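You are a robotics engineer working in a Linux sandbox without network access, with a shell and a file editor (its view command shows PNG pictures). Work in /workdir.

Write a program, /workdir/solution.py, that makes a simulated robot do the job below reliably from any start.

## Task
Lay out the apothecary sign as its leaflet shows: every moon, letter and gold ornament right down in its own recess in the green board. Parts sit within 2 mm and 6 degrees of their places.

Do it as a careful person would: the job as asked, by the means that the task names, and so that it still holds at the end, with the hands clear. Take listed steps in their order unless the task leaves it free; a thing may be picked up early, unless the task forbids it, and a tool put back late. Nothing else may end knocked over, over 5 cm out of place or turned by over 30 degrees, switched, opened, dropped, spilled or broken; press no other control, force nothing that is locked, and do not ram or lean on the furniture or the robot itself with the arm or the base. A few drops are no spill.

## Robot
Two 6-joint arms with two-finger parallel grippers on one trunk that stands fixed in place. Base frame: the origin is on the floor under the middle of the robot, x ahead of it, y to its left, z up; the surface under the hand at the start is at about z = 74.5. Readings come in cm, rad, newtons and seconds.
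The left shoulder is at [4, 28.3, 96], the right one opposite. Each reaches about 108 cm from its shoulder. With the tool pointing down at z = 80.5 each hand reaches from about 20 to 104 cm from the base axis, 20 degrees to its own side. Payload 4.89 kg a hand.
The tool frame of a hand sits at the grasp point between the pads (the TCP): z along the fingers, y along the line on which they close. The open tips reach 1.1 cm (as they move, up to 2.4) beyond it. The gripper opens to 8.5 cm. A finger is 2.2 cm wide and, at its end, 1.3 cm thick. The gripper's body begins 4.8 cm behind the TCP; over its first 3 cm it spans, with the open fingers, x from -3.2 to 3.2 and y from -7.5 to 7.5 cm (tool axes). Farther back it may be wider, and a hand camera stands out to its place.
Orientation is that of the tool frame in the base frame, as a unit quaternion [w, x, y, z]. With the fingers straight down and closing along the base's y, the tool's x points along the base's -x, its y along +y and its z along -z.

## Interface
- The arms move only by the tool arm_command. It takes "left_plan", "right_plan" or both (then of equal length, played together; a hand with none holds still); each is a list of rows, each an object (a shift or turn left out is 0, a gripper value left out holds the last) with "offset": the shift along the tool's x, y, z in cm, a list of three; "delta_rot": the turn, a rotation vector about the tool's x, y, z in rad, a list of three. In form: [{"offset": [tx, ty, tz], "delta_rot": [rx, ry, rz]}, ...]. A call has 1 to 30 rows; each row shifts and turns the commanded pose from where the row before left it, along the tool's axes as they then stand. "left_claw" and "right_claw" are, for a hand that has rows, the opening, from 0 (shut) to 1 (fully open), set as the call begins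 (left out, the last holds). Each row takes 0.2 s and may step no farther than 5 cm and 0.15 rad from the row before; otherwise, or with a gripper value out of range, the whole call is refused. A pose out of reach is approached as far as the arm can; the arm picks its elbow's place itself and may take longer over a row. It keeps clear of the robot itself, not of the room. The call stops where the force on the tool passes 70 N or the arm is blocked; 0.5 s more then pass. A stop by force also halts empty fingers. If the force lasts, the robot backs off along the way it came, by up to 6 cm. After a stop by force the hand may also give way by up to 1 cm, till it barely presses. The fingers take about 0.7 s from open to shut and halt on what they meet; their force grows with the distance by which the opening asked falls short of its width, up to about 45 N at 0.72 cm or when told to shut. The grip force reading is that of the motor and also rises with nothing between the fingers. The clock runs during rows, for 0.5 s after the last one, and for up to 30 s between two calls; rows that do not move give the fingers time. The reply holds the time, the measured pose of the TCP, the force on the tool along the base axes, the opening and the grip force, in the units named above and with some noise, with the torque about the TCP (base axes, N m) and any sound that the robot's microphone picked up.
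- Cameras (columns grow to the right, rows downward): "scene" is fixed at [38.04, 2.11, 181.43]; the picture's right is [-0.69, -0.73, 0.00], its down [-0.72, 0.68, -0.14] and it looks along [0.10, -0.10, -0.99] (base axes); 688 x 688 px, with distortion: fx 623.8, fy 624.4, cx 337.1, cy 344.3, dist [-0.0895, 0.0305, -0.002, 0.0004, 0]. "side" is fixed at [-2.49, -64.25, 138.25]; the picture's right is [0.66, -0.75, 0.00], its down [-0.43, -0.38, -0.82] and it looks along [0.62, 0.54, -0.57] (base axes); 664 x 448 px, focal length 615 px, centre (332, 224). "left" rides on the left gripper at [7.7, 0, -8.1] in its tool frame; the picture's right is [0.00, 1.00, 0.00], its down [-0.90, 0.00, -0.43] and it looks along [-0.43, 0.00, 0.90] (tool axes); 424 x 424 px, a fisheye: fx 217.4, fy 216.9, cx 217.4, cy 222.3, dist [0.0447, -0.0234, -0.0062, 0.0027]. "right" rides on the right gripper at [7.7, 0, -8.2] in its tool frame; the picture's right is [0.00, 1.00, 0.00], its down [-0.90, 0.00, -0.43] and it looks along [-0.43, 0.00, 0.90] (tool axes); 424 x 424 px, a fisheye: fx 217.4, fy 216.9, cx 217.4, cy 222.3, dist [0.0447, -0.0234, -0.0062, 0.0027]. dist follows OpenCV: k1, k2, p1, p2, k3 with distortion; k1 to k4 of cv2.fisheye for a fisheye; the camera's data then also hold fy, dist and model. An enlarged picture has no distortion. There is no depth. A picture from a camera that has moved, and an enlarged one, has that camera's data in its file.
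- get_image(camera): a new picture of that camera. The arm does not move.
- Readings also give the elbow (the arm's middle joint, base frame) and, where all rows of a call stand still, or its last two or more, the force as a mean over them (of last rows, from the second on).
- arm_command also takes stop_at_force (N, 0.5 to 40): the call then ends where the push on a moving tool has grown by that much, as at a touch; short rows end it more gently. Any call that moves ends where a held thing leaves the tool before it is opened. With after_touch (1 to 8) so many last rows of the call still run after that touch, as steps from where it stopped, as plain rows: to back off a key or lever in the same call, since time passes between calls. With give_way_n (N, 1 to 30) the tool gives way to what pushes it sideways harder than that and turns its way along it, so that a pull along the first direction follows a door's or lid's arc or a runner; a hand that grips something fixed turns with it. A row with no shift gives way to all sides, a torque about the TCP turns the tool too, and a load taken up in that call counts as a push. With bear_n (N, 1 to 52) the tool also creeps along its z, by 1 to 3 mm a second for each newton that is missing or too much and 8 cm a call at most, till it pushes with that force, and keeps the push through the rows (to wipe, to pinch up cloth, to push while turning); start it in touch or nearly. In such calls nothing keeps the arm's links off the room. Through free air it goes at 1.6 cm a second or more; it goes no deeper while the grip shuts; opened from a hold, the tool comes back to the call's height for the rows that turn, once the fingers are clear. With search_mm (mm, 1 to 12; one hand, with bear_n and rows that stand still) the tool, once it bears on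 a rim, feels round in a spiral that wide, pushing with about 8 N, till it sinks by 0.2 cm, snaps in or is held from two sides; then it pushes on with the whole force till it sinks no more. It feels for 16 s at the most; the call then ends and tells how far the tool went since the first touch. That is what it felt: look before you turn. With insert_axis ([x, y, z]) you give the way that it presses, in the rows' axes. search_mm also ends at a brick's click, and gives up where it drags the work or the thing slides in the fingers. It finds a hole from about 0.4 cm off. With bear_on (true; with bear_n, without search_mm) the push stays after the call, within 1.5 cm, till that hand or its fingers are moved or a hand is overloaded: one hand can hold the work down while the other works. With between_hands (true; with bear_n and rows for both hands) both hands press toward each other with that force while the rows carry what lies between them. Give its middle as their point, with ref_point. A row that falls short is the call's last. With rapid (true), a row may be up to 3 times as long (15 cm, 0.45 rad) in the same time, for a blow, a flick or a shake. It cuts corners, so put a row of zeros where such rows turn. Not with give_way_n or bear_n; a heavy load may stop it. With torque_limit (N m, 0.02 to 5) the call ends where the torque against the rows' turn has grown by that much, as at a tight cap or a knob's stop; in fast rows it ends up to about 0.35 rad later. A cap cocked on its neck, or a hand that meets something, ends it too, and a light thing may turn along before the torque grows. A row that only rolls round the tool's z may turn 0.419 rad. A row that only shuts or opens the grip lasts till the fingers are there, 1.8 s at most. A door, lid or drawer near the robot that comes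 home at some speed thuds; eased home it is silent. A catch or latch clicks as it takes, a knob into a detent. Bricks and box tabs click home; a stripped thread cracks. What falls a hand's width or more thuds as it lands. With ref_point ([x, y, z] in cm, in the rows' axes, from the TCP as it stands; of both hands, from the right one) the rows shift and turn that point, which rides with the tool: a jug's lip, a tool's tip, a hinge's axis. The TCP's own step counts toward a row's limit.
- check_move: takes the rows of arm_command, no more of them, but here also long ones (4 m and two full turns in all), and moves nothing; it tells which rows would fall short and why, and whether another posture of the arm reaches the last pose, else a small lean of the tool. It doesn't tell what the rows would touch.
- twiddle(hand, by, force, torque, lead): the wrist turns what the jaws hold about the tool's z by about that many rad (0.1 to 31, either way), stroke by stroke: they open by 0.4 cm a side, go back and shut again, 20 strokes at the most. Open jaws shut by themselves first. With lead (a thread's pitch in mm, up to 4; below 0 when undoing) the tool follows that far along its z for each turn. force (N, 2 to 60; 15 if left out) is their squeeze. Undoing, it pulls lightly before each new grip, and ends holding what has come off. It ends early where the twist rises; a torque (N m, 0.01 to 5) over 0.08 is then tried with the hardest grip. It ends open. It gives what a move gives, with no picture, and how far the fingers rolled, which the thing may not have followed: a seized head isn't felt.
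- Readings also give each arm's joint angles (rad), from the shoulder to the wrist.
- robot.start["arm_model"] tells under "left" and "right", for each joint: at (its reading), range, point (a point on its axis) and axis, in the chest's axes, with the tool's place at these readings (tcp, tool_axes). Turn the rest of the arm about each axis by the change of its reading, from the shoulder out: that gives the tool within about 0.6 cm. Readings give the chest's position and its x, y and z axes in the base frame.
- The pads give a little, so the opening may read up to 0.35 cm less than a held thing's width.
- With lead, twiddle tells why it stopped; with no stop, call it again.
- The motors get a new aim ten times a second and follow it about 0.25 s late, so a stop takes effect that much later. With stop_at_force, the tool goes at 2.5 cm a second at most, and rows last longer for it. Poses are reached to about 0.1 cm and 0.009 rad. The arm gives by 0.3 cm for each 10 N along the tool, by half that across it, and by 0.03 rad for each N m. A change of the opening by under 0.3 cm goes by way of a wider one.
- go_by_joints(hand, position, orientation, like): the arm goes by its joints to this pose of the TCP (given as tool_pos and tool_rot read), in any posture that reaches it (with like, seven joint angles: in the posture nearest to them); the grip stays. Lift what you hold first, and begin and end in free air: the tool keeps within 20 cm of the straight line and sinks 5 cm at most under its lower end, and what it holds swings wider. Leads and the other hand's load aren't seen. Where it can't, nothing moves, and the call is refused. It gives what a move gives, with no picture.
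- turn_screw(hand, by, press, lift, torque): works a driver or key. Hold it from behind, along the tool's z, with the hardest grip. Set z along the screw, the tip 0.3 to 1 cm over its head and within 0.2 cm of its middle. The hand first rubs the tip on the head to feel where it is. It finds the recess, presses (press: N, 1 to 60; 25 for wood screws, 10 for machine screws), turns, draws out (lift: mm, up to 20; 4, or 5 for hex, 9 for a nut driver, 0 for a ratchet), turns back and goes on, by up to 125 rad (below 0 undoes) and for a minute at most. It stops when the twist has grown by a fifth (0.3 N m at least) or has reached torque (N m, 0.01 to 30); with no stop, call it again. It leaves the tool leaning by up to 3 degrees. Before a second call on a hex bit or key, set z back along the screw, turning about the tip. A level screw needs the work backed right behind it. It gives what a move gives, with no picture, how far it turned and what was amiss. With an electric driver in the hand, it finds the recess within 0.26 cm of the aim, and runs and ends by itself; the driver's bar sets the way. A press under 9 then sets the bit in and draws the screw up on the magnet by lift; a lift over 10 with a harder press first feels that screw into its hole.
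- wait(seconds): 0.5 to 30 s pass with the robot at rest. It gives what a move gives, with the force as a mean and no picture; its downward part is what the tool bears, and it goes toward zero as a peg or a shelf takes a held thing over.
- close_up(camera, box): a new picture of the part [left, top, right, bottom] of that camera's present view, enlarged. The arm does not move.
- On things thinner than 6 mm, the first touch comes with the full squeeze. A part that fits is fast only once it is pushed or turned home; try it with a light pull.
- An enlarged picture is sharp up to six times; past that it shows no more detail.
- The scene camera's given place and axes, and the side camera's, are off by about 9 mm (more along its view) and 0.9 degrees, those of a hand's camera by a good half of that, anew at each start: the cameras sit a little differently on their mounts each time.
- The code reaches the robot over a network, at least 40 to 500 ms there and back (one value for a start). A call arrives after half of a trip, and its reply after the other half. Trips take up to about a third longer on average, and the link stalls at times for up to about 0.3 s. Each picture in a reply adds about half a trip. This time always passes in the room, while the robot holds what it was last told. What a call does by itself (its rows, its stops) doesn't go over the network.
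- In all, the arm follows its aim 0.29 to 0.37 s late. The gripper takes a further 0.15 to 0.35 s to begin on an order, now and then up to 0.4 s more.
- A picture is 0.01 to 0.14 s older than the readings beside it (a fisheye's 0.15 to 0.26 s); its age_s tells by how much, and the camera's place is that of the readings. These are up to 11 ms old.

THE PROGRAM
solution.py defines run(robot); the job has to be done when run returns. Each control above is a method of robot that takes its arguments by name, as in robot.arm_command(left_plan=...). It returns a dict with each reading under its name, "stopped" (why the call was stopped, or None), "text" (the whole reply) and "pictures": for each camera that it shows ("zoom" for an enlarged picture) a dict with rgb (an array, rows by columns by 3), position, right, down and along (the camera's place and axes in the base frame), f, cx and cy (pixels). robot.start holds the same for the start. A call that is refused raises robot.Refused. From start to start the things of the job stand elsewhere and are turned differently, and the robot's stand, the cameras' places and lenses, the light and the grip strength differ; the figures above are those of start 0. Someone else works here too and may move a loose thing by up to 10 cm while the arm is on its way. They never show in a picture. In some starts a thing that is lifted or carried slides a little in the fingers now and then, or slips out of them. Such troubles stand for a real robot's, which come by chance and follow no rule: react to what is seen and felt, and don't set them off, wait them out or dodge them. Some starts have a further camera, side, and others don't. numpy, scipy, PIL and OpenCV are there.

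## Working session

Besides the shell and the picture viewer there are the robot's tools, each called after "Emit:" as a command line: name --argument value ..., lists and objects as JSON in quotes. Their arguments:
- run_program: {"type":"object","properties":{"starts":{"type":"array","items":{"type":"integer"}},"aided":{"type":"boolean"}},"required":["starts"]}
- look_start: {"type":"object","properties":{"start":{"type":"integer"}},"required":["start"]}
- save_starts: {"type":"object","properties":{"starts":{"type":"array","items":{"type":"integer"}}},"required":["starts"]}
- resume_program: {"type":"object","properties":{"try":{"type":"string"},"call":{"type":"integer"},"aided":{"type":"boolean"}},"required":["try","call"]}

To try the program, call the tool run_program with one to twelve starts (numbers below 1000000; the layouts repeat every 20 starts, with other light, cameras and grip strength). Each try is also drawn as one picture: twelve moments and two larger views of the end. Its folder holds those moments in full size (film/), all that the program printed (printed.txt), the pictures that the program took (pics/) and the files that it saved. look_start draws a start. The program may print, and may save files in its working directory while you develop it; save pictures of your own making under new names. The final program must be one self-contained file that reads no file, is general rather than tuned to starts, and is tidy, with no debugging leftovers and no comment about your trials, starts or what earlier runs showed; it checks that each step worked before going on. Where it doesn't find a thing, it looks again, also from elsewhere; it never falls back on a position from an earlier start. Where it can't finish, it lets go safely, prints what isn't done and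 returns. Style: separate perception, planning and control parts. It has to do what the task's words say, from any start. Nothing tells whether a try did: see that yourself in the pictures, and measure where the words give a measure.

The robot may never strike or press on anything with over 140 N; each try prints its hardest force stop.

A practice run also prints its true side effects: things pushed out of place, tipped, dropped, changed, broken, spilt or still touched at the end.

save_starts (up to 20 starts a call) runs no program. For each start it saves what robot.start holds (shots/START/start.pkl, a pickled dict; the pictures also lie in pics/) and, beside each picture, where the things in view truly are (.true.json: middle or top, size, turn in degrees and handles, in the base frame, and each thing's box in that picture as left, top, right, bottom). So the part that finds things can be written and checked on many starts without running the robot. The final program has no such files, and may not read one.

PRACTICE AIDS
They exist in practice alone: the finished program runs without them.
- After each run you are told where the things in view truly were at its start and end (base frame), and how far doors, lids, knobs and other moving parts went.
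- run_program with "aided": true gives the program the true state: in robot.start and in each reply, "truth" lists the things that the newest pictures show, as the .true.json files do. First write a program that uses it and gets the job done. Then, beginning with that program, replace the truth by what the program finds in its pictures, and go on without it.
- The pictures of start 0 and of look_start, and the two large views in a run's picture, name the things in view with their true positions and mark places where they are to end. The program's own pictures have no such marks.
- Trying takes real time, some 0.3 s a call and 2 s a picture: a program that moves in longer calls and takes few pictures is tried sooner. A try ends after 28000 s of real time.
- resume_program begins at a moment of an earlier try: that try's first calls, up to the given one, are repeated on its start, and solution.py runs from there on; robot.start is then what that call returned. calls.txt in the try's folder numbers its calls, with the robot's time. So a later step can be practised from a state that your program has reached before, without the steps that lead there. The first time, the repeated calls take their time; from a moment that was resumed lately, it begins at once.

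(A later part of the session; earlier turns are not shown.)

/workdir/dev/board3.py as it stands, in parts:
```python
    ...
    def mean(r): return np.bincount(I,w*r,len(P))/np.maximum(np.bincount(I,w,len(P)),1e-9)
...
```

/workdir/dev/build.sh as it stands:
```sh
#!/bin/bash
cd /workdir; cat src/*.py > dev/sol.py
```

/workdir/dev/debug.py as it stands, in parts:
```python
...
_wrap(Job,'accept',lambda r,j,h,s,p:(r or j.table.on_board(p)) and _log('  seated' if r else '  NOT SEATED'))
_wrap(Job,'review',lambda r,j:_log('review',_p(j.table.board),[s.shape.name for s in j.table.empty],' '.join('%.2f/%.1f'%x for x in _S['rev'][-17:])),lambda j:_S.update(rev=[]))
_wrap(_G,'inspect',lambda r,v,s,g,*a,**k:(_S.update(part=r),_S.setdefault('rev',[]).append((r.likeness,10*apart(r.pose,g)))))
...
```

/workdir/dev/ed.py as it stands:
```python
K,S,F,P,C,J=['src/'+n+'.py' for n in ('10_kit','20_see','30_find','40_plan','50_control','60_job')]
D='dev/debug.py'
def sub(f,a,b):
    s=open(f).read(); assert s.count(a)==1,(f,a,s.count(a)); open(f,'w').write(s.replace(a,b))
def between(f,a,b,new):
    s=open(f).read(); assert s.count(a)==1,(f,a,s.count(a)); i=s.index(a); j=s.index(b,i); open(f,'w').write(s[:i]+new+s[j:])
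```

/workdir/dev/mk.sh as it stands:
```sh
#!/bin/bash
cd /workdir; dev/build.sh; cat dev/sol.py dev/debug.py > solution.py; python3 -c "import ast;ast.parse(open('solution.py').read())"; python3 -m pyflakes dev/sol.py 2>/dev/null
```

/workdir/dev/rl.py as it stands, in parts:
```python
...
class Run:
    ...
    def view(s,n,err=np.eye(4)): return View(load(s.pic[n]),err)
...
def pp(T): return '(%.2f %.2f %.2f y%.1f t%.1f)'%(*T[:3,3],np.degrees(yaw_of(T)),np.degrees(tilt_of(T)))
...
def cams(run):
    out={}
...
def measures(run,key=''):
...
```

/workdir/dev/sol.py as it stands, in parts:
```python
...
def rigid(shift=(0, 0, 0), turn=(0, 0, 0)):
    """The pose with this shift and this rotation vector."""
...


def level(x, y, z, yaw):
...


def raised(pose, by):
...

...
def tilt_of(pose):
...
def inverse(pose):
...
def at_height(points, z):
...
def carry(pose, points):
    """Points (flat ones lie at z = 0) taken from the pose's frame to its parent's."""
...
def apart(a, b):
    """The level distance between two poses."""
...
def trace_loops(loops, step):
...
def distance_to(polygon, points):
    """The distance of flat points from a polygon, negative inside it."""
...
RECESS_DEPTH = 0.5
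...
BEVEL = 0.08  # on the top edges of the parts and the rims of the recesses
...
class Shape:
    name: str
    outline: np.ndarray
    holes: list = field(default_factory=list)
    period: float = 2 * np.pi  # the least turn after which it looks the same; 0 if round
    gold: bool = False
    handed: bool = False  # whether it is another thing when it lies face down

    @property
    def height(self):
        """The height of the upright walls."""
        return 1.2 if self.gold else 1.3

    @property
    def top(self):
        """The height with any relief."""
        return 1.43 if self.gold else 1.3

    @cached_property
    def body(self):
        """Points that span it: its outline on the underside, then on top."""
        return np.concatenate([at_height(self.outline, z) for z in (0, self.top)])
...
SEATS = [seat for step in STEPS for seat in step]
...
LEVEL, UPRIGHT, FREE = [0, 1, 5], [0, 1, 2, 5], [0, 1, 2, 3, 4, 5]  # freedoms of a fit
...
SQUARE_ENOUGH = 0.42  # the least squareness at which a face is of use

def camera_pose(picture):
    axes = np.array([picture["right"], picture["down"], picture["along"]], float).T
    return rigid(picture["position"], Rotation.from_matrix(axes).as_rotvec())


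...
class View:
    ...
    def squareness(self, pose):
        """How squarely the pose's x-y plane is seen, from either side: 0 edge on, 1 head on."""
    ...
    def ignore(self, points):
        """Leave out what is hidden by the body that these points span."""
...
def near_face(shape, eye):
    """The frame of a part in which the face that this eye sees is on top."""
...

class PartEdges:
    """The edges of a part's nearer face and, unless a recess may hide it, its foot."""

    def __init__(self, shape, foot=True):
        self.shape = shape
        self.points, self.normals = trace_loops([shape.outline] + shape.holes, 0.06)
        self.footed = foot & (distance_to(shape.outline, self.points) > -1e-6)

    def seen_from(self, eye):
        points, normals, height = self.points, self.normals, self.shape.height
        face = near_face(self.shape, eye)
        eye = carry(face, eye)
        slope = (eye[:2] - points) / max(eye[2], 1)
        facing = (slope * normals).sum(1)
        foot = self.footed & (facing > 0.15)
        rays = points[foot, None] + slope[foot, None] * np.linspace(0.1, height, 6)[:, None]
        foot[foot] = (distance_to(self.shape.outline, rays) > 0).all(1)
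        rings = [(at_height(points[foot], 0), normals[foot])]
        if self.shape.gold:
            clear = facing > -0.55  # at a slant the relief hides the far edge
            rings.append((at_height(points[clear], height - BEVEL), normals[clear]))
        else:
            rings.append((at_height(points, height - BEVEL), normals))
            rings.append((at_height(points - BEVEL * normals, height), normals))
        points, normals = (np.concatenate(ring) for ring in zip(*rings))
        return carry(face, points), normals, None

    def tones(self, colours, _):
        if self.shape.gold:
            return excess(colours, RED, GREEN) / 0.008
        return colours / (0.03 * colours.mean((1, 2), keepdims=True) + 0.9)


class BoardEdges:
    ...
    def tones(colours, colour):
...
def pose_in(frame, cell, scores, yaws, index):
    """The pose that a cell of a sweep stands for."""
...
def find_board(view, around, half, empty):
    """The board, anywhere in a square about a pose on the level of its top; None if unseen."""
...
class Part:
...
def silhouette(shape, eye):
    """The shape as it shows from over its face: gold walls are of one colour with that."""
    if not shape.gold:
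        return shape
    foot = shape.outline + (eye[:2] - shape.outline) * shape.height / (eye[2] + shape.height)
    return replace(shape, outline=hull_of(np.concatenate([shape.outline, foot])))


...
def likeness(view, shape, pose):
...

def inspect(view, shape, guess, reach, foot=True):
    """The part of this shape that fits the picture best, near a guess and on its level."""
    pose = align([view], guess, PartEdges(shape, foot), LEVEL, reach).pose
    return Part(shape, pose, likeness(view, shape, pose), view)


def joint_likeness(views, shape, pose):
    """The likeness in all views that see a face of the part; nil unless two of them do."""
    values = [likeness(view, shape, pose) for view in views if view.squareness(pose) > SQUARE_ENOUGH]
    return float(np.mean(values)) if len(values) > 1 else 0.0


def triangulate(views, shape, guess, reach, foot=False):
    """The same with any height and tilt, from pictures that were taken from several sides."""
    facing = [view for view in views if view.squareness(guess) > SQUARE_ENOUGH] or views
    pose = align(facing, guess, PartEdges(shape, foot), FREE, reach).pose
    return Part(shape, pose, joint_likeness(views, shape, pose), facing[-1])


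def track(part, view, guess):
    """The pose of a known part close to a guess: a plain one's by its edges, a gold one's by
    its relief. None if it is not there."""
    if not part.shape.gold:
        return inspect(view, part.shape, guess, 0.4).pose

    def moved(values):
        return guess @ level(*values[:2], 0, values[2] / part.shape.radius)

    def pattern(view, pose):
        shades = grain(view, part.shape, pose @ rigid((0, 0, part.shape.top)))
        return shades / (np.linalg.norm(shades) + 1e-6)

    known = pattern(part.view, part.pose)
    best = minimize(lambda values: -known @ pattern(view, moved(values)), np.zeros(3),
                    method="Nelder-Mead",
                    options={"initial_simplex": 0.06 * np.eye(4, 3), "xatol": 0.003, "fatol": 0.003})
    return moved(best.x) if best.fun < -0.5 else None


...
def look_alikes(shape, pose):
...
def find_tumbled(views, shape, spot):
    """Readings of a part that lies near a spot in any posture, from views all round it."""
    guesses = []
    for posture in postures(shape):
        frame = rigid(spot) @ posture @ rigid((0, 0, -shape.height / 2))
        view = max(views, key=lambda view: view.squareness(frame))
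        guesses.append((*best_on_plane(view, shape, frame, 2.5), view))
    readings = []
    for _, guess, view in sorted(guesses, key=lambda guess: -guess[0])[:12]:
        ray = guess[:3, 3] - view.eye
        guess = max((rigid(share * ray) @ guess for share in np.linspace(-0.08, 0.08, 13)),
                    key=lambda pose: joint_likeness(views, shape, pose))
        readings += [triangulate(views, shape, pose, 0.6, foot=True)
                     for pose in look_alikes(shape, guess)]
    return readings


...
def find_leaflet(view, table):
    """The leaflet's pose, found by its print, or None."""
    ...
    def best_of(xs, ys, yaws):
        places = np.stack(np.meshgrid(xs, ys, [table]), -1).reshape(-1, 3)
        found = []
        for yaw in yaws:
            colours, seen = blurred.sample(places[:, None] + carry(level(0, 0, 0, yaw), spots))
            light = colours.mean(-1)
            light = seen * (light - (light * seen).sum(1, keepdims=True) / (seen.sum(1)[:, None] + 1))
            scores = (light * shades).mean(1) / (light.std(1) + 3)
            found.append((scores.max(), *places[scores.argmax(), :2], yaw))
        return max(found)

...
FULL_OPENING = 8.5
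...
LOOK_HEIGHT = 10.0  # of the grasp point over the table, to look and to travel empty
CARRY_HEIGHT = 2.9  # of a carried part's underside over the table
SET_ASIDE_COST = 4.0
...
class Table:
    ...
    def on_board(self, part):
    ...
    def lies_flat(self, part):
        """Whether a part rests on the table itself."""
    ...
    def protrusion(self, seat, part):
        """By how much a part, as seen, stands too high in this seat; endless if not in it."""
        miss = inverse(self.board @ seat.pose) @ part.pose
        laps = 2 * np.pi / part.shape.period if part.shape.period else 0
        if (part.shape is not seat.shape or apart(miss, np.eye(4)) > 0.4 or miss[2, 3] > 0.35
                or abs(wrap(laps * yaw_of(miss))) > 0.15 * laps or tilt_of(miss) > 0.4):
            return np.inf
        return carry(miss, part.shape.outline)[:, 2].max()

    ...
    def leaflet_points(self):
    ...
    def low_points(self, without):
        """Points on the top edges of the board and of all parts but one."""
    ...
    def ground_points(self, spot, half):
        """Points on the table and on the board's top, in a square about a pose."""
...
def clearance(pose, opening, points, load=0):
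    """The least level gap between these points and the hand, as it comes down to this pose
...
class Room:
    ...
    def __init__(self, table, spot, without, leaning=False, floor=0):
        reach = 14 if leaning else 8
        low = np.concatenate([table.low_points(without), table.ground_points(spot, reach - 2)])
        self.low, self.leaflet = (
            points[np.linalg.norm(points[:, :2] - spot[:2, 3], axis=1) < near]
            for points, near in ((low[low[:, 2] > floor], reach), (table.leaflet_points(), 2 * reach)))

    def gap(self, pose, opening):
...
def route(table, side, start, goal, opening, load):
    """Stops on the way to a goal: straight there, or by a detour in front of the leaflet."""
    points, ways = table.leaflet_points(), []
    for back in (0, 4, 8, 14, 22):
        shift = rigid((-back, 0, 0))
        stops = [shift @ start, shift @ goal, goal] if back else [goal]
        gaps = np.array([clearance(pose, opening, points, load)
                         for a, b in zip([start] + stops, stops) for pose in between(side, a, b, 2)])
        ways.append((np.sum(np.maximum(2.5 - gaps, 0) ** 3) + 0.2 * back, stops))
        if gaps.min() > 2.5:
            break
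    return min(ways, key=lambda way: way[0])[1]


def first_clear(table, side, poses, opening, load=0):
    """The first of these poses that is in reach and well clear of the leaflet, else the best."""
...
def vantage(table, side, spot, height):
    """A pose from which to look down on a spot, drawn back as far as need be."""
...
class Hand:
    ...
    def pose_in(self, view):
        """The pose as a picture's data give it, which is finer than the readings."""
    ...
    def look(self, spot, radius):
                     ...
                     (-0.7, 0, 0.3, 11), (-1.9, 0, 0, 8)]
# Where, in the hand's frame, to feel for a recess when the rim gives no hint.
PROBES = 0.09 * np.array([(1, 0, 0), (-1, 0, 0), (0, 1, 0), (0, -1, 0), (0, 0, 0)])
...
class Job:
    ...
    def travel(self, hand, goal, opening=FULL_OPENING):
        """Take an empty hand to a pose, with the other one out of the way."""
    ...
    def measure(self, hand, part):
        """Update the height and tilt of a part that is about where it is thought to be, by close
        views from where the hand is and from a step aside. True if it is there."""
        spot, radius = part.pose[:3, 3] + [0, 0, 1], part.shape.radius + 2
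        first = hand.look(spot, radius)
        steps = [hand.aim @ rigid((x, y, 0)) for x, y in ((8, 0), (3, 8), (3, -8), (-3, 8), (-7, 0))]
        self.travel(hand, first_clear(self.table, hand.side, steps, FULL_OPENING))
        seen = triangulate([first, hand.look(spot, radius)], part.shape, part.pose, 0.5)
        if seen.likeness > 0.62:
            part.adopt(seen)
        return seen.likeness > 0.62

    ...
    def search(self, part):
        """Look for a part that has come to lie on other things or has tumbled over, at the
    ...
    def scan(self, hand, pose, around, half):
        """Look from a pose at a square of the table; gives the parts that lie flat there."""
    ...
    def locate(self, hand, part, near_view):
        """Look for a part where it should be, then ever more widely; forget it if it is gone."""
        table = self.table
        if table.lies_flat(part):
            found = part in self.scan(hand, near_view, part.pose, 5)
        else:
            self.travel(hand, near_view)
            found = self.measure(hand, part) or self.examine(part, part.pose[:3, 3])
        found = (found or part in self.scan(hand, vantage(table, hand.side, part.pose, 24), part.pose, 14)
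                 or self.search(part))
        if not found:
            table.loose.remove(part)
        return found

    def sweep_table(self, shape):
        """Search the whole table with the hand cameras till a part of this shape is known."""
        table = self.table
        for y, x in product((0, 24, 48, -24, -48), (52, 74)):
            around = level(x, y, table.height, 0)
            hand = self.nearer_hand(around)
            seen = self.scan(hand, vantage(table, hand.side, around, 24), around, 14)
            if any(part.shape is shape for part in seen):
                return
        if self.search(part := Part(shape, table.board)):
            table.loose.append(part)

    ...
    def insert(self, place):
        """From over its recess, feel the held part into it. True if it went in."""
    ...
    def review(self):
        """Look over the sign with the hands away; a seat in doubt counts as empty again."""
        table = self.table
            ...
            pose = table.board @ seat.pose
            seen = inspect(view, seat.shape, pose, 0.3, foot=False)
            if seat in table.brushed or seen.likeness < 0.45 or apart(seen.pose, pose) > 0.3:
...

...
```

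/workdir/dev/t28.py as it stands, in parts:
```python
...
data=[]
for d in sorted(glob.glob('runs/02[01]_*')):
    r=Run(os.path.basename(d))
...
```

```bash
cd /workdir && python3 - <<'E'
import sys; sys.path.insert(0,'dev')
from ed import *
sub(K,"""    handed: bool = False  # whether it is another thing when it lies face down
""","""    handed: bool = False  # whether it is another thing when it lies face down
    foot: float = 0  # the height from which its walls can be seen

    @cached_property
    def sunk(self):
        \"\"\"The same as it shows in its recess.\"\"\"
        return replace(self, foot=0.7 * RECESS_DEPTH)
""")
between(S,"class PartEdges:","    def tones(self, colours, _):",'''class PartEdges:
    """The edges of a part's nearer face and of its foot."""

    def __init__(self, shape):
        self.shape = shape
        self.points, self.normals = trace_loops([shape.outline] + shape.holes, 0.06)
        self.outer = distance_to(shape.outline, self.points) > -1e-6

    def seen_from(self, eye):
        shape, points, normals, height = self.shape, self.points, self.normals, self.shape.height
        face = near_face(shape, eye)
        eye = carry(face, eye)
        slope = (eye[:2] - points) / max(eye[2], 1)
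        facing = (slope * normals).sum(1)
        foot = self.outer & (facing > 0.15) & (shape.gold or not shape.foot)
        rays = points[foot, None] + slope[foot, None] * np.linspace(0.1, height, 6)[:, None]
        foot[foot] = (distance_to(shape.outline, rays) > 0).all(1)
        rings = [(at_height(points[foot], shape.foot), normals[foot])]
        if shape.gold:  # at a slant the relief hides the far edge; a low wall blurs the near one
            clear = (facing > -0.55) & ~(foot & (shape.foot > 0))
            rings.append((at_height(points[clear], height - BEVEL), normals[clear]))
        else:
            rings.append((at_height(points, height - BEVEL), normals))
            rings.append((at_height(points - BEVEL * normals, height), normals))
        points, normals = (np.concatenate(ring) for ring in zip(*rings))
        return carry(face, points), normals, None

''')
sub(F,"""    foot = shape.outline + (eye[:2] - shape.outline) * shape.height / (eye[2] + shape.height)
""","""    wall = shape.height - shape.foot
    foot = shape.outline + (eye[:2] - shape.outline) * wall / (eye[2] + wall)
""")
sub(F,"def inspect(view, shape, guess, reach, foot=True):","def inspect(view, shape, guess, reach):")
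sub(F,"PartEdges(shape, foot), LEVEL","PartEdges(shape), LEVEL")
sub(F,"def triangulate(views, shape, guess, reach, foot=False):","def triangulate(views, shape, guess, reach):")
sub(F,"PartEdges(shape, foot), FREE","PartEdges(shape), FREE")
sub(F,"""        readings += [triangulate(views, shape, pose, 0.6, foot=True)
                     for pose in look_alikes(shape, guess)]
""","""        readings += [triangulate(views, shape, pose, 0.6) for pose in look_alikes(shape, guess)]
""")
sub(J,"inspect(view, seat.shape, pose, 0.3, foot=False)","inspect(view, seat.shape.sunk, pose, 0.3)")
sub(J,"""        seen = triangulate([first, hand.look(spot, radius)], part.shape, part.pose, 0.5)
""","""        sunk = table.on_board(part) and part.pose[2, 3] < table.board[2, 3] - RECESS_DEPTH / 2
        seen = triangulate([first, hand.look(spot, radius)],
                           part.shape.sunk if sunk else part.shape, part.pose, 0.5)
""")
sub(J,"""        spot, radius = part.pose[:3, 3] + [0, 0, 1], part.shape.radius + 2
        first = hand.look(spot, radius)
        steps = [hand.aim @ rigid((x, y, 0)) for x, y in ((8, 0), (3, 8), (3, -8), (-3, 8), (-7, 0))]
        self.travel(hand, first_clear(self.table, hand.side, steps, FULL_OPENING))
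""","""        table, spot, radius = self.table, part.pose[:3, 3] + [0, 0, 1], part.shape.radius + 2
        first = hand.look(spot, radius)
        steps = [(8, 0, 0), (3, 8, 0), (3, -8, 0), (-3, 8, 0), (-7, 0, 0)]
        poses = [hand.aim @ rigid(step) for step in steps]
        self.travel(hand, first_clear(table, hand.side, poses, FULL_OPENING))
""")
sub(P,"miss[2, 3] > 0.35","miss[2, 3] > 0.55")
E
dev/build.sh; cat > dev/t29.py <<'E'
# the review of seated gold, on recorded pictures
from rl import *
import os
for d in sorted(glob.glob('runs/02[01]_*')):
    r=Run(os.path.basename(d)); l=[l for l in r.lines if 'review' in l][-1]; n=int(l[1:l.index(']')])
    board=P(l); v=r.view(n,cams(r)['scene']); out=[]
    for seat in SEATS[-4:]:
        for sh in (seat.shape.sunk,):
            p=inspect(v,sh,board@seat.pose,.3); out.append('%.2f/%.1f'%(p.likeness,10*apart(p.pose,board@seat.pose)))
    ms=[]
    for n,sh,pose,views in measures(r,'gold'):
        seat=[s for s in SEATS if s.shape is sh][0]
        p=triangulate(views,sh.sunk,board@seat.pose,.5); m=inverse(board@seat.pose)@p.pose
        ms.append('%.2f/%.1f/%.1f/%.0f'%(p.likeness,10*apart(m,np.eye(4)),10*m[2,3],np.degrees(tilt_of(m))))
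    print(d[-8:],*out,'|',*ms)
E
timeout 500 python3 dev/t29.py
```

```text
_start14 0.94/1.0 0.59/1.5 0.62/1.8 0.73/1.1 | 0.83/0.7/1.3/5 0.82/1.2/1.6/4 0.79/0.8/0.7/4 0.84/1.0/0.2/2 0.85/0.9/0.4/1
0_start7 0.92/0.5 0.81/1.4 0.58/1.7 0.85/0.4 | 0.83/1.6/-0.1/2 0.74/2.0/-0.1/10 0.83/0.9/0.1/2
1_start1 0.94/0.8 0.90/0.2 0.89/0.5 0.89/0.4 | 0.90/0.2/0.2/1 0.85/0.3/-0.2/2 0.85/0.2/0.2/1
1_start2 0.95/0.5 0.74/1.6 0.62/1.3 0.71/1.3 | 0.89/0.2/1.2/1 0.82/0.9/2.4/5 0.87/1.2/1.5/4 0.81/1.2/-0.2/4
1_start3 0.93/0.5 0.69/1.6 0.75/1.1 0.62/1.5 | 0.85/1.5/0.9/2 0.80/0.8/2.4/7 0.85/1.8/0.3/7
1_start4 0.90/0.9 0.85/0.3 0.84/1.0 0.88/0.7 | 0.88/0.7/0.9/2 0.77/0.3/-0.1/9 0.74/0.3/-1.1/5
1_start6 0.95/0.5 0.90/0.3 0.87/0.9 0.89/0.6 | 0.89/1.4/0.1/1 0.77/0.5/0.7/3 0.79/1.0/-1.5/8 0.88/0.5/1.3/6
1_start8 0.94/1.0 0.93/0.4 0.89/0.5 0.92/0.4 | 0.91/0.8/0.8/0 0.83/1.2/-0.7/1 0.82/0.7/0.9/4
```

```bash
cd /workdir && python3 - <<'E'
import sys; sys.path.insert(0,'dev')
from ed import *
sub(P,"""        if (part.shape is not seat.shape or apart(miss, np.eye(4)) > 0.4 or miss[2, 3] > 0.55
""","""        if (part.shape is not seat.shape or apart(miss, np.eye(4)) > 0.4 or abs(miss[2, 3]) > 0.5
""")
E
awk 'length>100{print FILENAME":"FNR": "$0}' src/*.py; python3 -m vulture dev/sol.py 2>/dev/null | head; python3 - <<'E'
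import re,ast
s=open('/workdir/dev/sol.py').read(); t=ast.parse(s)
names=set()
for n in ast.walk(t):
    if isinstance(n,(ast.FunctionDef,ast.ClassDef)): names.add(n.name)
for n in t.body:
    if isinstance(n,ast.Assign):
        for x in ast.walk(n.targets[0]):
            if isinstance(x,ast.Name): names.add(x.id)
print([n for n in names if len(re.findall(r'\b'+n+r'\b',s))<2])
E
```

```text
src/30_find.py:47:         mean = cv2.GaussianBlur(shades * seen, (0, 0), 6) / (cv2.GaussianBlur(seen, (0, 0), 6) + 1e-3)
src/30_find.py:179:     values = [likeness(view, shape, pose) for view in views if view.squareness(pose) > SQUARE_ENOUGH]
src/30_find.py:206:                     options={"initial_simplex": 0.06 * np.eye(4, 3), "xatol": 0.003, "fatol": 0.003})
src/30_find.py:306:     blurred.rgb = cv2.GaussianBlur(view.rgb, (0, 0), 0.6 / view.pixel_size(np.array([80, 0, table])))
src/30_find.py:314:             light = seen * (light - (light * seen).sum(1, keepdims=True) / (seen.sum(1)[:, None] + 1))
src/40_plan.py:281:                 grasps.append(replace(grasp, merit=grasp.merit - lean ** 2 + 3 * min(margin - 0.3, 0)))
src/40_plan.py:294:             for points, near in ((low[low[:, 2] > floor], reach), (table.leaflet_points(), 2 * reach)))
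src/40_plan.py:406:                          for a, b in zip([start] + stops, stops) for pose in between(side, a, b, 2)])
src/50_control.py:83:         view.ignore(carry(self.pose_in(view), np.concatenate([corners, corners * [1, -1, 1], held])))
src/60_job.py:206:         found = (found or part in self.scan(hand, vantage(table, hand.side, part.pose, 24), part.pose, 14)
src/60_job.py:363:         seat, source = hold.seat, raised(hold.hand.pose, -0.3) if table.lies_flat(hold.part) else None
src/60_job.py:365:         sights = [hover @ rigid((x, 0, z)) for x, z in ((5.5, 0), (4.5, 1), (3.5, 2), (2, 3), (0, 4))]
[]
```

```bash
cd /workdir && python3 - <<'E'
import sys; sys.path.insert(0,'dev')
from ed import *
sub(F,"""        mean = cv2.GaussianBlur(shades * seen, (0, 0), 6) / (cv2.GaussianBlur(seen, (0, 0), 6) + 1e-3)
        return cv2.GaussianBlur(np.clip(shades - mean, -0.5, 0.5) * seen, (0, 0), 1)
""","""        mean = blur(shades * seen, 6) / (blur(seen, 6) + 1e-3)
        return blur(np.clip(shades - mean, -0.5, 0.5) * seen, 1)
""")
sub(F,"""    values = [likeness(view, shape, pose) for view in views if view.squareness(pose) > SQUARE_ENOUGH]
""","""    values = [likeness(view, shape, pose) for view in facing_views(views, pose)]
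""")
sub(F,"""def joint_likeness(""","""def facing_views(views, pose):
    return [view for view in views if view.squareness(pose) > SQUARE_ENOUGH]


def joint_likeness(""")
sub(F,"""    facing = [view for view in views if view.squareness(guess) > SQUARE_ENOUGH] or views
""","""    facing = facing_views(views, guess) or views
""")
sub(F,"""    best = minimize(lambda values: -known @ pattern(view, moved(values)), np.zeros(3),
                    method="Nelder-Mead",
                    options={"initial_simplex": 0.06 * np.eye(4, 3), "xatol": 0.003, "fatol": 0.003})
""","""    options = {"initial_simplex": 0.06 * np.eye(4, 3), "xatol": 0.003, "fatol": 0.003}
    best = minimize(lambda values: -known @ pattern(view, moved(values)), np.zeros(3),
                    method="Nelder-Mead", options=options)
""")
sub(F,"""            light = colours.mean(-1)
            light = seen * (light - (light * seen).sum(1, keepdims=True) / (seen.sum(1)[:, None] + 1))
""","""            light = colours.mean(-1) * seen
            light -= seen * (light.sum(1) / (seen.sum(1) + 1))[:, None]
""")
sub(P,"""                grasps.append(replace(grasp, merit=grasp.merit - lean ** 2 + 3 * min(margin - 0.3, 0)))
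""","""                merit = grasp.merit - lean ** 2 + 3 * min(margin - 0.3, 0)
                grasps.append(replace(grasp, merit=merit))
""")
sub(P,"""        reach = 14 if leaning else 8
        low = np.concatenate([table.low_points(without), table.ground_points(spot, reach - 2)])
        self.low, self.leaflet = (
            points[np.linalg.norm(points[:, :2] - spot[:2, 3], axis=1) < near]
            for points, near in ((low[low[:, 2] > floor], reach), (table.leaflet_points(), 2 * reach)))
""","""        def within(points, radius):
            return points[np.linalg.norm(points[:, :2] - spot[:2, 3], axis=1) < radius]

        reach = 14 if leaning else 8
        low = np.concatenate([table.low_points(without), table.ground_points(spot, reach - 2)])
        self.low = within(low[low[:, 2] > floor], reach)
        self.leaflet = within(table.leaflet_points(), 2 * reach)
""")
sub(P,"""        gaps = np.array([clearance(pose, opening, points, load)
                         for a, b in zip([start] + stops, stops) for pose in between(side, a, b, 2)])
""","""        poses = [pose for a, b in zip([start] + stops, stops) for pose in between(side, a, b, 2)]
        gaps = np.array([clearance(pose, opening, points, load) for pose in poses])
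""")
sub(C,"""        view.ignore(carry(self.pose_in(view), np.concatenate([corners, corners * [1, -1, 1], held])))
""","""        hiding = np.concatenate([corners, corners * [1, -1, 1], held])
        view.ignore(carry(self.pose_in(view), hiding))
""")
sub(J,"""        found = (found or part in self.scan(hand, vantage(table, hand.side, part.pose, 24), part.pose, 14)
                 or self.search(part))
""","""        if not found:
            far_view = vantage(table, hand.side, part.pose, SEARCH_HEIGHT)
            found = part in self.scan(hand, far_view, part.pose, 14) or self.search(part)
""")
sub(J,"vantage(table, hand.side, around, 24)","vantage(table, hand.side, around, SEARCH_HEIGHT)")
sub(P,"""CARRY_HEIGHT = 2.9""","""SEARCH_HEIGHT = 24.0  # to look widely
CARRY_HEIGHT = 2.9""")
sub(J,"""        seat, source = hold.seat, raised(hold.hand.pose, -0.3) if table.lies_flat(hold.part) else None
""","""        seat = hold.seat
        source = raised(hold.hand.pose, -0.3) if table.lies_flat(hold.part) else None
""")
sub(J,"""        sights = [hover @ rigid((x, 0, z)) for x, z in ((5.5, 0), (4.5, 1), (3.5, 2), (2, 3), (0, 4))]
""","""        sights = [hover @ rigid(offset) for offset in RECESS_VIEWS]
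""")
sub(J,"""# Where, in the hand's frame, to feel""","""# Where a hand that carries a part may stand to see its recess, from where it is over that.
RECESS_VIEWS = [(5.5, 0, 0), (4.5, 0, 1), (3.5, 0, 2), (2, 0, 3), (0, 0, 4)]
# Where, in the hand's frame, to feel""")
sub(S,"""def camera_pose(picture):""","""def blur(image, sigma):
    return cv2.GaussianBlur(image, (0, 0), sigma)


def camera_pose(picture):""")
import re
for f in (S,F):
    s=open(f).read()
    s=re.sub(r'cv2\.GaussianBlur\((?!image)(.*?), \(0, 0\), ',r'blur(\1, ',s)
    open(f,'w').write(s)
E
grep -n "blur(" src/*.py; awk 'length>100{print FILENAME":"FNR": "$0}' src/*.py; dev/mk.sh; timeout 300 python3 dev/t29.py | head -2; python3 - <<'E'
import sys; sys.path.insert(0,'/workdir/dev')
from rl import *
r=Run('021_start1'); v=r.view(3); print(pp(find_leaflet(v,74.5)), pp(find_board(v,level(60,0,75.6,0),45,SEATS))); print(r.lines[:2])
E
```

```text
src/20_see.py:12:def blur(image, sigma):
src/20_see.py:46:        self.rgb = blur(np.asarray(picture["rgb"], np.float32), 0.6)
src/30_find.py:47:        mean = blur(shades * seen, 6) / (blur(seen, 6) + 1e-3)
src/30_find.py:48:        return blur(np.clip(shades - mean, -0.5, 0.5) * seen, 1)
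src/30_find.py:84:    down, across = np.gradient(blur(face, 0.6))
src/30_find.py:155:    shades = blur(shades, 1) - blur(shades, 4)
src/30_find.py:222:    cues = {gold: blur(part_cues(*flat, gold), 0.6) for gold in (False, True)}
src/30_find.py:258:                    sweep(blur(cues, 0.6), stencil_at, yaws_of(shape)))
src/30_find.py:310:    blurred.rgb = blur(view.rgb, 0.6 / view.pixel_size(np.array([80, 0, table])))
_start14 0.94/1.0 0.59/1.5 0.62/1.8 0.73/1.1 | 0.83/0.7/1.3/5 0.82/1.2/1.6/4 0.79/0.8/0.7/4 0.84/1.0/0.2/2 0.85/0.9/0.4/1
0_start7 0.92/0.5 0.81/1.4 0.58/1.7 0.85/0.4 | 0.83/1.6/-0.1/2 0.74/2.0/-0.1/10 0.83/0.9/0.1/2
(82.00 -4.00 74.50 y-92.6 t0.0) (64.50 -1.80 75.34 y-91.5 t0.0)
['[3] find_board (64.50 -1.80 75.34 y-91.5 t0.0) q0.81', '[3] leaflet (82.00 -4.00 74.50 y-92.6 t0.0)']
```

Emit:
run_program --starts '[30,31,32,33,35,37,38,39,20]'

```text
start 30: the program ran to its end; ended at 1294 s after 492 calls; force stops 0; side effects: none; picture: runs/022_start30/film.png
truly, at the start (base frame, cm): recessed sign board middle [61.2, 7.5, 75.2], turned -90.0 degrees; full moon middle [46.8, 44.0, 75.1], turned 3.0 degrees; gibbous moon middle [53.3, -15.9, 75.1], turned 75.0 degrees; half moon middle [57.5, -28.3, 75.1], turned -109.0 degrees; thick crescent moon middle [44.1, 29.2, 75.1], turned 93.0 degrees; crescent moon middle [61.0, -16.1, 75.1], turned 54.0 degrees; thin crescent moon middle [64.4, 42.4, 75.1], turned 101.0 degrees; sign letter a middle [76.8, 33.3, 75.1], turned 6.0 degrees; sign letter f middle [52.4, 30.6, 75.1], turned -56.0 degrees; sign letter a middle [47.9, -29.6, 75.1], turned -112.0 degrees; sign letter e middle [53.2, 47.3, 75.1], turned 120.0 degrees; sign letter r middle [47.9, 37.2, 75.1], turned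 -124.0 degrees; sign letter i middle [76.4, -24.0, 75.1], turned -21.0 degrees; sign letter e middle [57.6, -22.2, 75.1], turned 9.0 degrees; sign letter s middle [52.6, -21.7, 75.1], turned -111.0 degrees; gold scroll middle [71.4, -16.2, 75.2], turned 55.0 degrees
truly, at the end (base frame, cm): recessed sign board middle [61.2, 7.5, 75.2], turned -90.0 degrees; full moon middle [54.5, 20.6, 75.7], turned -118.0 degrees; gibbous moon middle [55.0, 15.7, 75.7], turned -89.0 degrees; half moon middle [55.2, 10.5, 75.7], turned -92.0 degrees; thick crescent moon middle [55.2, 5.4, 75.7], turned -90.0 degrees; crescent moon middle [55.0, 0.1, 75.7], turned -91.0 degrees; thin crescent moon middle [54.3, -5.0, 75.7], turned -89.0 degrees; sign letter a middle [60.7, 14.0, 75.7], turned -90.0 degrees; sign letter f middle [60.7, 17.2, 75.7], turned -90.0 degrees; sign letter a middle [65.5, 7.5, 75.7], turned -91.0 degrees; sign letter e middle [60.7, 10.7, 75.7], turned -90.0 degrees; sign letter r middle [60.7, 7.3, 75.7], turned -90.0 degrees; sign letter i middle [60.7, 4.4, 75.7], turned 90.0 degrees; sign letter e middle [60.6, 1.7, 75.7], turned -90.0 degrees; sign letter s middle [60.6, -2.3, 75.7], turned -90.0 degrees; gold scroll middle [66.8, 17.4, 75.8], turned -90.0 degrees
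75.86 y-90.4 t0.0) q0.81
[491] leaflet (79.33 5.00 74.53 y-87.9 t0.0)
[492] review (61.14 7.50 75.63 y-90.3 t0.0) [] 0.95/0.8 0.96/0.3 0.95/0.7 0.91/1.3 0.93/0.1 0.94/0.8 0.92/0.6 0.93/0.6 0.92/1.1 0.90/0.6 0.94/0.8 0.90/0.6 0.88/0.2 0.91/0.5 0.86/0.7 0.90/0.5 0.91/0.4
The sign is laid out.
cpu 142
...................................................................................................
...................................................................................................
...................................................................................................
...................................................................................................
...................................................................................................
...................................................................................................
...................................................................................................
...................................................................................................
...................................................................................................
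...................................................................................................
...................................................................................................
...................................................................................................
...................................................................................................
...................................................................................................
...................................................................................................
...................................................................................................
...................................................................................................
...................................................................................................
...................................................................................................
...................................................................................................
...................................................................................................
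...................................................................................................

start 31: the program ran to its end; ended at 1096 s after 499 calls; force stops 0; side effects: none; picture: runs/022_start31/film.png
truly, at the start (base frame, cm): recessed sign board middle [58.0, 9.7, 75.2], turned -92.0 degrees; full moon middle [41.0, 46.2, 75.1], turned -81.0 degrees; gibbous moon middle [47.6, -22.3, 75.1], turned -29.0 degrees; half moon middle [68.9, -24.9, 75.1], turned -89.0 degrees; thick crescent moon middle [44.1, 32.1, 75.1], turned 120.0 degrees; crescent moon middle [54.6, -17.4, 75.1], turned -129.0 degrees; thin crescent moon middle [46.3, 38.2, 75.1], turned -3.0 degrees; sign letter a middle [70.4, 47.5, 75.1], turned 111.0 degrees; sign letter f middle [53.8, 34.8, 75.1], turned 77.0 degrees; sign letter a middle [46.4, -31.3, 75.1], turned 132.0 degrees; sign letter e middle [51.5, 45.5, 75.1], turned 126.0 degrees; sign letter r middle [40.9, 39.3, 75.1], turned -133.0 degrees; sign letter i middle [75.7, -29.9, 75.1], turned -174.0 degrees; sign letter e middle [65.2, -14.7, 75.1], turned -32.0 degrees; sign letter s middle [41.5, -16.7, 75.1], turned -111.0 degrees; gold scroll middle [59.5, -27.6, 75.2], turned -136.0 degrees
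truly, at the end (base frame, cm): recessed sign board middle [57.9, 9.6, 75.2], turned -92.0 degrees; full moon middle [51.6, 22.7, 75.7], turned 157.0 degrees; gibbous moon middle [52.0, 17.9, 75.7], turned -92.0 degrees; half moon middle [52.1, 12.7, 75.7], turned -93.0 degrees; thick crescent moon middle [52.0, 7.5, 75.7], turned -92.0 degrees; crescent moon middle [51.5, 2.3, 75.7], turned -92.0 degrees; thin crescent moon middle [50.8, -2.8, 75.7], turned -93.0 degrees; sign letter a middle [57.7, 16.1, 75.7], turned -91.0 degrees; sign letter f middle [57.7, 19.3, 75.7], turned -92.0 degrees; sign letter a middle [62.2, 9.4, 75.7], turned -92.0 degrees; sign letter e middle [57.5, 12.6, 75.7], turned -92.0 degrees; sign letter r middle [57.4, 9.4, 75.7], turned -92.0 degrees; sign letter i middle [57.4, 6.5, 75.7], turned -91.0 degrees; sign letter e middle [57.3, 3.6, 75.7], turned -92.0 degrees; sign letter s middle [57.2, -0.2, 75.7], turned -92.0 degrees; gold scroll middle [63.8, 19.2, 75.8], turned -92.0 degrees
6.17 y-92.1 t0.0) q0.81
[498] leaflet (78.67 -1.00 74.52 y-90.7 t0.0)
[499] review (57.93 9.52 75.62 y-92.1 t0.0) [] 0.96/0.8 0.96/0.6 0.97/0.5 0.92/0.6 0.94/0.7 0.95/0.4 0.95/0.7 0.95/0.6 0.95/0.4 0.93/0.1 0.95/0.9 0.93/1.0 0.91/0.8 0.91/0.1 0.87/0.3 0.91/0.6 0.94/0.8
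The sign is laid out.
cpu 126
...................................................................................................
...................................................................................................
...................................................................................................
...................................................................................................
...................................................................................................
...................................................................................................
...................................................................................................
...................................................................................................
...................................................................................................
...................................................................................................
...................................................................................................
...................................................................................................
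...................................................................................................
...................................................................................................
...................................................................................................
...................................................................................................
...................................................................................................
...................................................................................................
...................................................................................................
...................................................................................................
...................................................................................................
...................................................................................................

start 32: the program ran to its end; ended at 1934 s after 821 calls; force stops 0; side effects: none; picture: runs/022_start32/film.png
truly, at the start (base frame, cm): recessed sign board middle [66.2, 7.5, 75.2], turned -90.0 degrees; full moon middle [50.6, 48.1, 75.1], turned 114.0 degrees; gibbous moon middle [62.3, -25.6, 75.1], turned -38.0 degrees; half moon middle [53.2, -23.5, 75.1], turned -160.0 degrees; thick crescent moon middle [52.5, 30.8, 75.1], turned -179.0 degrees; crescent moon middle [59.4, -18.2, 75.1], turned -157.0 degrees; thin crescent moon middle [60.5, 34.8, 75.1], turned -93.0 degrees; sign letter a middle [65.8, 43.7, 75.1], turned 180.0 degrees; sign letter f middle [61.4, 29.5, 75.1], turned -90.0 degrees; sign letter a middle [52.7, -30.5, 75.1],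 turned -174.0 degrees; sign letter e middle [56.4, 42.2, 75.1], turned -80.0 degrees; sign letter r middle [53.5, 36.7, 75.1], turned -164.0 degrees; sign letter i middle [78.7, -23.9, 75.1], turned -18.0 degrees; sign letter e middle [65.8, -19.3, 75.1], turned -16.0 degrees; sign letter s middle [53.2, -13.9, 75.1], turned 94.0 degrees; gold scroll middle [78.7, -16.7, 75.2], turned -77.0 degrees
truly, at the end (base frame, cm): recessed sign board middle [66.1, 7.5, 75.2], turned -90.0 degrees; full moon middle [59.4, 20.5, 75.7], turned -12.0 degrees; gibbous moon middle [59.9, 15.8, 75.7], turned -90.0 degrees; half moon middle [60.2, 10.4, 75.7], turned -90.0 degrees; thick crescent moon middle [60.1, 5.3, 75.7], turned -90.0 degrees; crescent moon middle [59.9, 0.1, 75.7], turned -90.0 degrees; thin crescent moon middle [59.3, -5.1, 75.7], turned -91.0 degrees; sign letter a middle [65.5, 14.0, 75.7], turned -90.0 degrees; sign letter f middle [65.7, 17.2, 75.7], turned -90.0 degrees; sign letter a middle [70.5, 7.4, 75.7], turned -90.0 degrees; sign letter e middle [65.6, 10.6, 75.7], turned -90.0 degrees; sign letter r middle [65.6, 7.3, 75.7], turned -90.0 degrees; sign letter i middle [65.6, 4.3, 75.7], turned 90.0 degrees; sign letter e middle [65.6, 1.7, 75.7], turned -90.0 degrees; sign letter s middle [65.6, -2.3, 75.7], turned -90.0 degrees; gold scroll middle [71.6, 17.3, 75.8], turned -90.0 degrees
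-2.88 y-88.6 t0.3) l0.45 d [-0.1 -0.1] 0.3 w 1.0 34.6
[814]   lower 12 [-0.1 0.2] short 0.5 [-0.5 -0.5 0.8]
[815]   lower 12 [-0.1 -0.5] short 0.4 [-0.3 0.6 -0.6]
[820]   measure right thin crescent (59.35 -4.98 75.17 y-91.5 t0.7) d [0.5 -0.3 0.3] l 0.92
[820]   seated
The sign is laid out.
cpu 348
...................................................................................................
...................................................................................................
...................................................................................................
...................................................................................................
...................................................................................................
...................................................................................................
...................................................................................................
...................................................................................................
...................................................................................................
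...................................................................................................
...................................................................................................
...................................................................................................
...................................................................................................
...................................................................................................
...................................................................................................
...................................................................................................
...................................................................................................
...................................................................................................
...................................................................................................
...................................................................................................
...................................................................................................
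...................................................................................................

start 33: the program ran to its end; ended at 914 s after 409 calls; force stops 0; side effects: none; picture: runs/022_start33/film.png
truly, at the start (base frame, cm): recessed sign board middle [60.8, 3.3, 75.2], turned -90.0 degrees; full moon middle [41.5, 43.2, 75.1], turned -2.0 degrees; gibbous moon middle [51.2, -31.4, 75.1], turned 62.0 degrees; half moon middle [64.8, -37.0, 75.1], turned 114.0 degrees; thick crescent moon middle [40.7, 32.8, 75.1], turned 146.0 degrees; crescent moon middle [54.1, -23.2, 75.1], turned 173.0 degrees; thin crescent moon middle [54.9, 31.3, 75.1], turned -143.0 degrees; sign letter a middle [62.2, 41.1, 75.1], turned -105.0 degrees; sign letter f middle [50.7, 25.7, 75.1], turned -98.0 degrees; sign letter a middle [44.4, -39.0, 75.1], turned -178.0 degrees; sign letter e middle [49.0, 41.6, 75.1], turned -177.0 degrees; sign letter r middle [45.4, 24.8, 75.1], turned 0.0 degrees; sign letter i middle [63.2, -20.5, 75.1], turned -140.0 degrees; sign letter e middle [47.1, -25.1, 75.1], turned -112.0 degrees; sign letter s middle [41.1, -17.3, 75.1], turned -68.0 degrees; gold scroll middle [70.1, -24.0, 75.2], turned 102.0 degrees
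truly, at the end (base frame, cm): recessed sign board middle [60.7, 3.2, 75.2], turned -90.0 degrees; full moon middle [54.1, 16.3, 75.7], turned -125.0 degrees; gibbous moon middle [54.6, 11.4, 75.7], turned -90.0 degrees; half moon middle [54.9, 6.2, 75.7], turned -91.0 degrees; thick crescent moon middle [54.8, 1.0, 75.7], turned -91.0 degrees; crescent moon middle [54.4, -4.2, 75.7], turned -90.0 degrees; thin crescent moon middle [53.9, -9.3, 75.7], turned -91.0 degrees; sign letter a middle [60.3, 9.7, 75.7], turned -91.0 degrees; sign letter f middle [60.3, 12.9, 75.7], turned -90.0 degrees; sign letter a middle [64.9, 3.1, 75.7], turned -90.0 degrees; sign letter e middle [60.3, 6.3, 75.7], turned -90.0 degrees; sign letter r middle [60.2, 3.0, 75.7], turned -90.0 degrees; sign letter i middle [60.2, 0.1, 75.7], turned -90.0 degrees; sign letter e middle [60.2, -2.7, 75.7], turned -89.0 degrees; sign letter s middle [60.1, -6.7, 75.7], turned -90.0 degrees; gold scroll middle [66.3, 12.9, 75.8], turned -91.0 degrees
75.95 y-90.7 t0.0) q0.81
[408] leaflet (78.00 0.67 74.50 y-88.8 t0.0)
[409] review (60.70 3.24 75.60 y-90.6 t0.0) [] 0.96/0.2 0.97/0.4 0.97/0.9 0.93/0.6 0.94/0.7 0.96/0.3 0.94/0.2 0.92/0.4 0.93/0.3 0.90/0.2 0.94/0.8 0.93/0.3 0.92/0.1 0.89/0.4 0.86/0.7 0.88/0.3 0.93/0.9
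The sign is laid out.
cpu 104
...................................................................................................
...................................................................................................
...................................................................................................
...................................................................................................
...................................................................................................
...................................................................................................
...................................................................................................
...................................................................................................
...................................................................................................
...................................................................................................
...................................................................................................
...................................................................................................
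...................................................................................................
...................................................................................................
...................................................................................................
...................................................................................................
...................................................................................................
...................................................................................................
...................................................................................................
...................................................................................................
...................................................................................................
...................................................................................................

start 35: the program ran to its end; ended at 1006 s after 451 calls; force stops 0; side effects: none; picture: runs/022_start35/film.png
truly, at the start (base frame, cm): recessed sign board middle [51.2, 7.5, 75.2], turned -90.0 degrees; full moon middle [39.6, 42.7, 75.1], turned 89.0 degrees; gibbous moon middle [40.8, -19.4, 75.1], turned -69.0 degrees; half moon middle [40.8, -30.1, 75.1], turned -55.0 degrees; thick crescent moon middle [34.6, 29.9, 75.1], turned 53.0 degrees; crescent moon middle [57.2, -14.1, 75.1], turned -73.0 degrees; thin crescent moon middle [52.3, 32.9, 75.1], turned 157.0 degrees; sign letter a middle [53.0, 46.2, 75.1], turned -13.0 degrees; sign letter f middle [47.3, 30.0, 75.1], turned -66.0 degrees; sign letter a middle [33.7, -30.2, 75.1], turned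 47.0 degrees; sign letter e middle [51.8, 38.5, 75.1], turned 83.0 degrees; sign letter r middle [41.0, 36.4, 75.1], turned 19.0 degrees; sign letter i middle [55.9, -29.9, 75.1], turned 114.0 degrees; sign letter e middle [54.5, -22.2, 75.1], turned -50.0 degrees; sign letter s middle [33.6, -18.7, 75.1], turned -120.0 degrees; gold scroll middle [73.1, -18.2, 75.2], turned 48.0 degrees
truly, at the end (base frame, cm): recessed sign board middle [51.2, 7.5, 75.2], turned -90.0 degrees; full moon middle [44.4, 20.5, 75.7], turned -62.0 degrees; gibbous moon middle [45.0, 15.7, 75.7], turned -90.0 degrees; half moon middle [45.3, 10.6, 75.7], turned -90.0 degrees; thick crescent moon middle [45.2, 5.3, 75.7], turned -90.0 degrees; crescent moon middle [44.9, 0.1, 75.7], turned -90.0 degrees; thin crescent moon middle [44.5, -5.0, 75.7], turned -91.0 degrees; sign letter a middle [50.7, 14.1, 75.7], turned -90.0 degrees; sign letter f middle [50.7, 17.3, 75.7], turned -90.0 degrees; sign letter a middle [55.5, 7.5, 75.7], turned -90.0 degrees; sign letter e middle [50.6, 10.6, 75.7], turned -90.0 degrees; sign letter r middle [50.7, 7.2, 75.7], turned -90.0 degrees; sign letter i middle [50.7, 4.4, 75.7], turned -90.0 degrees; sign letter e middle [50.6, 1.6, 75.7], turned -90.0 degrees; sign letter s middle [50.7, -2.3, 75.7], turned -90.0 degrees; gold scroll middle [56.7, 17.4, 75.8], turned -91.0 degrees
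5.82 y-90.0 t0.0) q0.83
[450] leaflet (69.33 14.00 74.52 y-90.7 t0.0)
[451] review (51.25 7.59 75.62 y-90.0 t0.0) [] 0.95/0.4 0.95/0.3 0.96/0.8 0.90/0.7 0.91/0.9 0.92/0.7 0.93/0.5 0.93/0.6 0.94/0.9 0.92/0.2 0.95/0.8 0.93/0.8 0.93/0.5 0.92/0.6 0.89/0.3 0.90/0.4 0.94/0.5
The sign is laid out.
cpu 114
...................................................................................................
...................................................................................................
...................................................................................................
...................................................................................................
...................................................................................................
...................................................................................................
...................................................................................................
...................................................................................................
...................................................................................................
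...................................................................................................
...................................................................................................
...................................................................................................
...................................................................................................
...................................................................................................
...................................................................................................
...................................................................................................
...................................................................................................
...................................................................................................
...................................................................................................
...................................................................................................
...................................................................................................
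...................................................................................................

start 37: the program ran to its end; ended at 1065 s after 462 calls; force stops 0; side effects: none; picture: runs/022_start37/film.png
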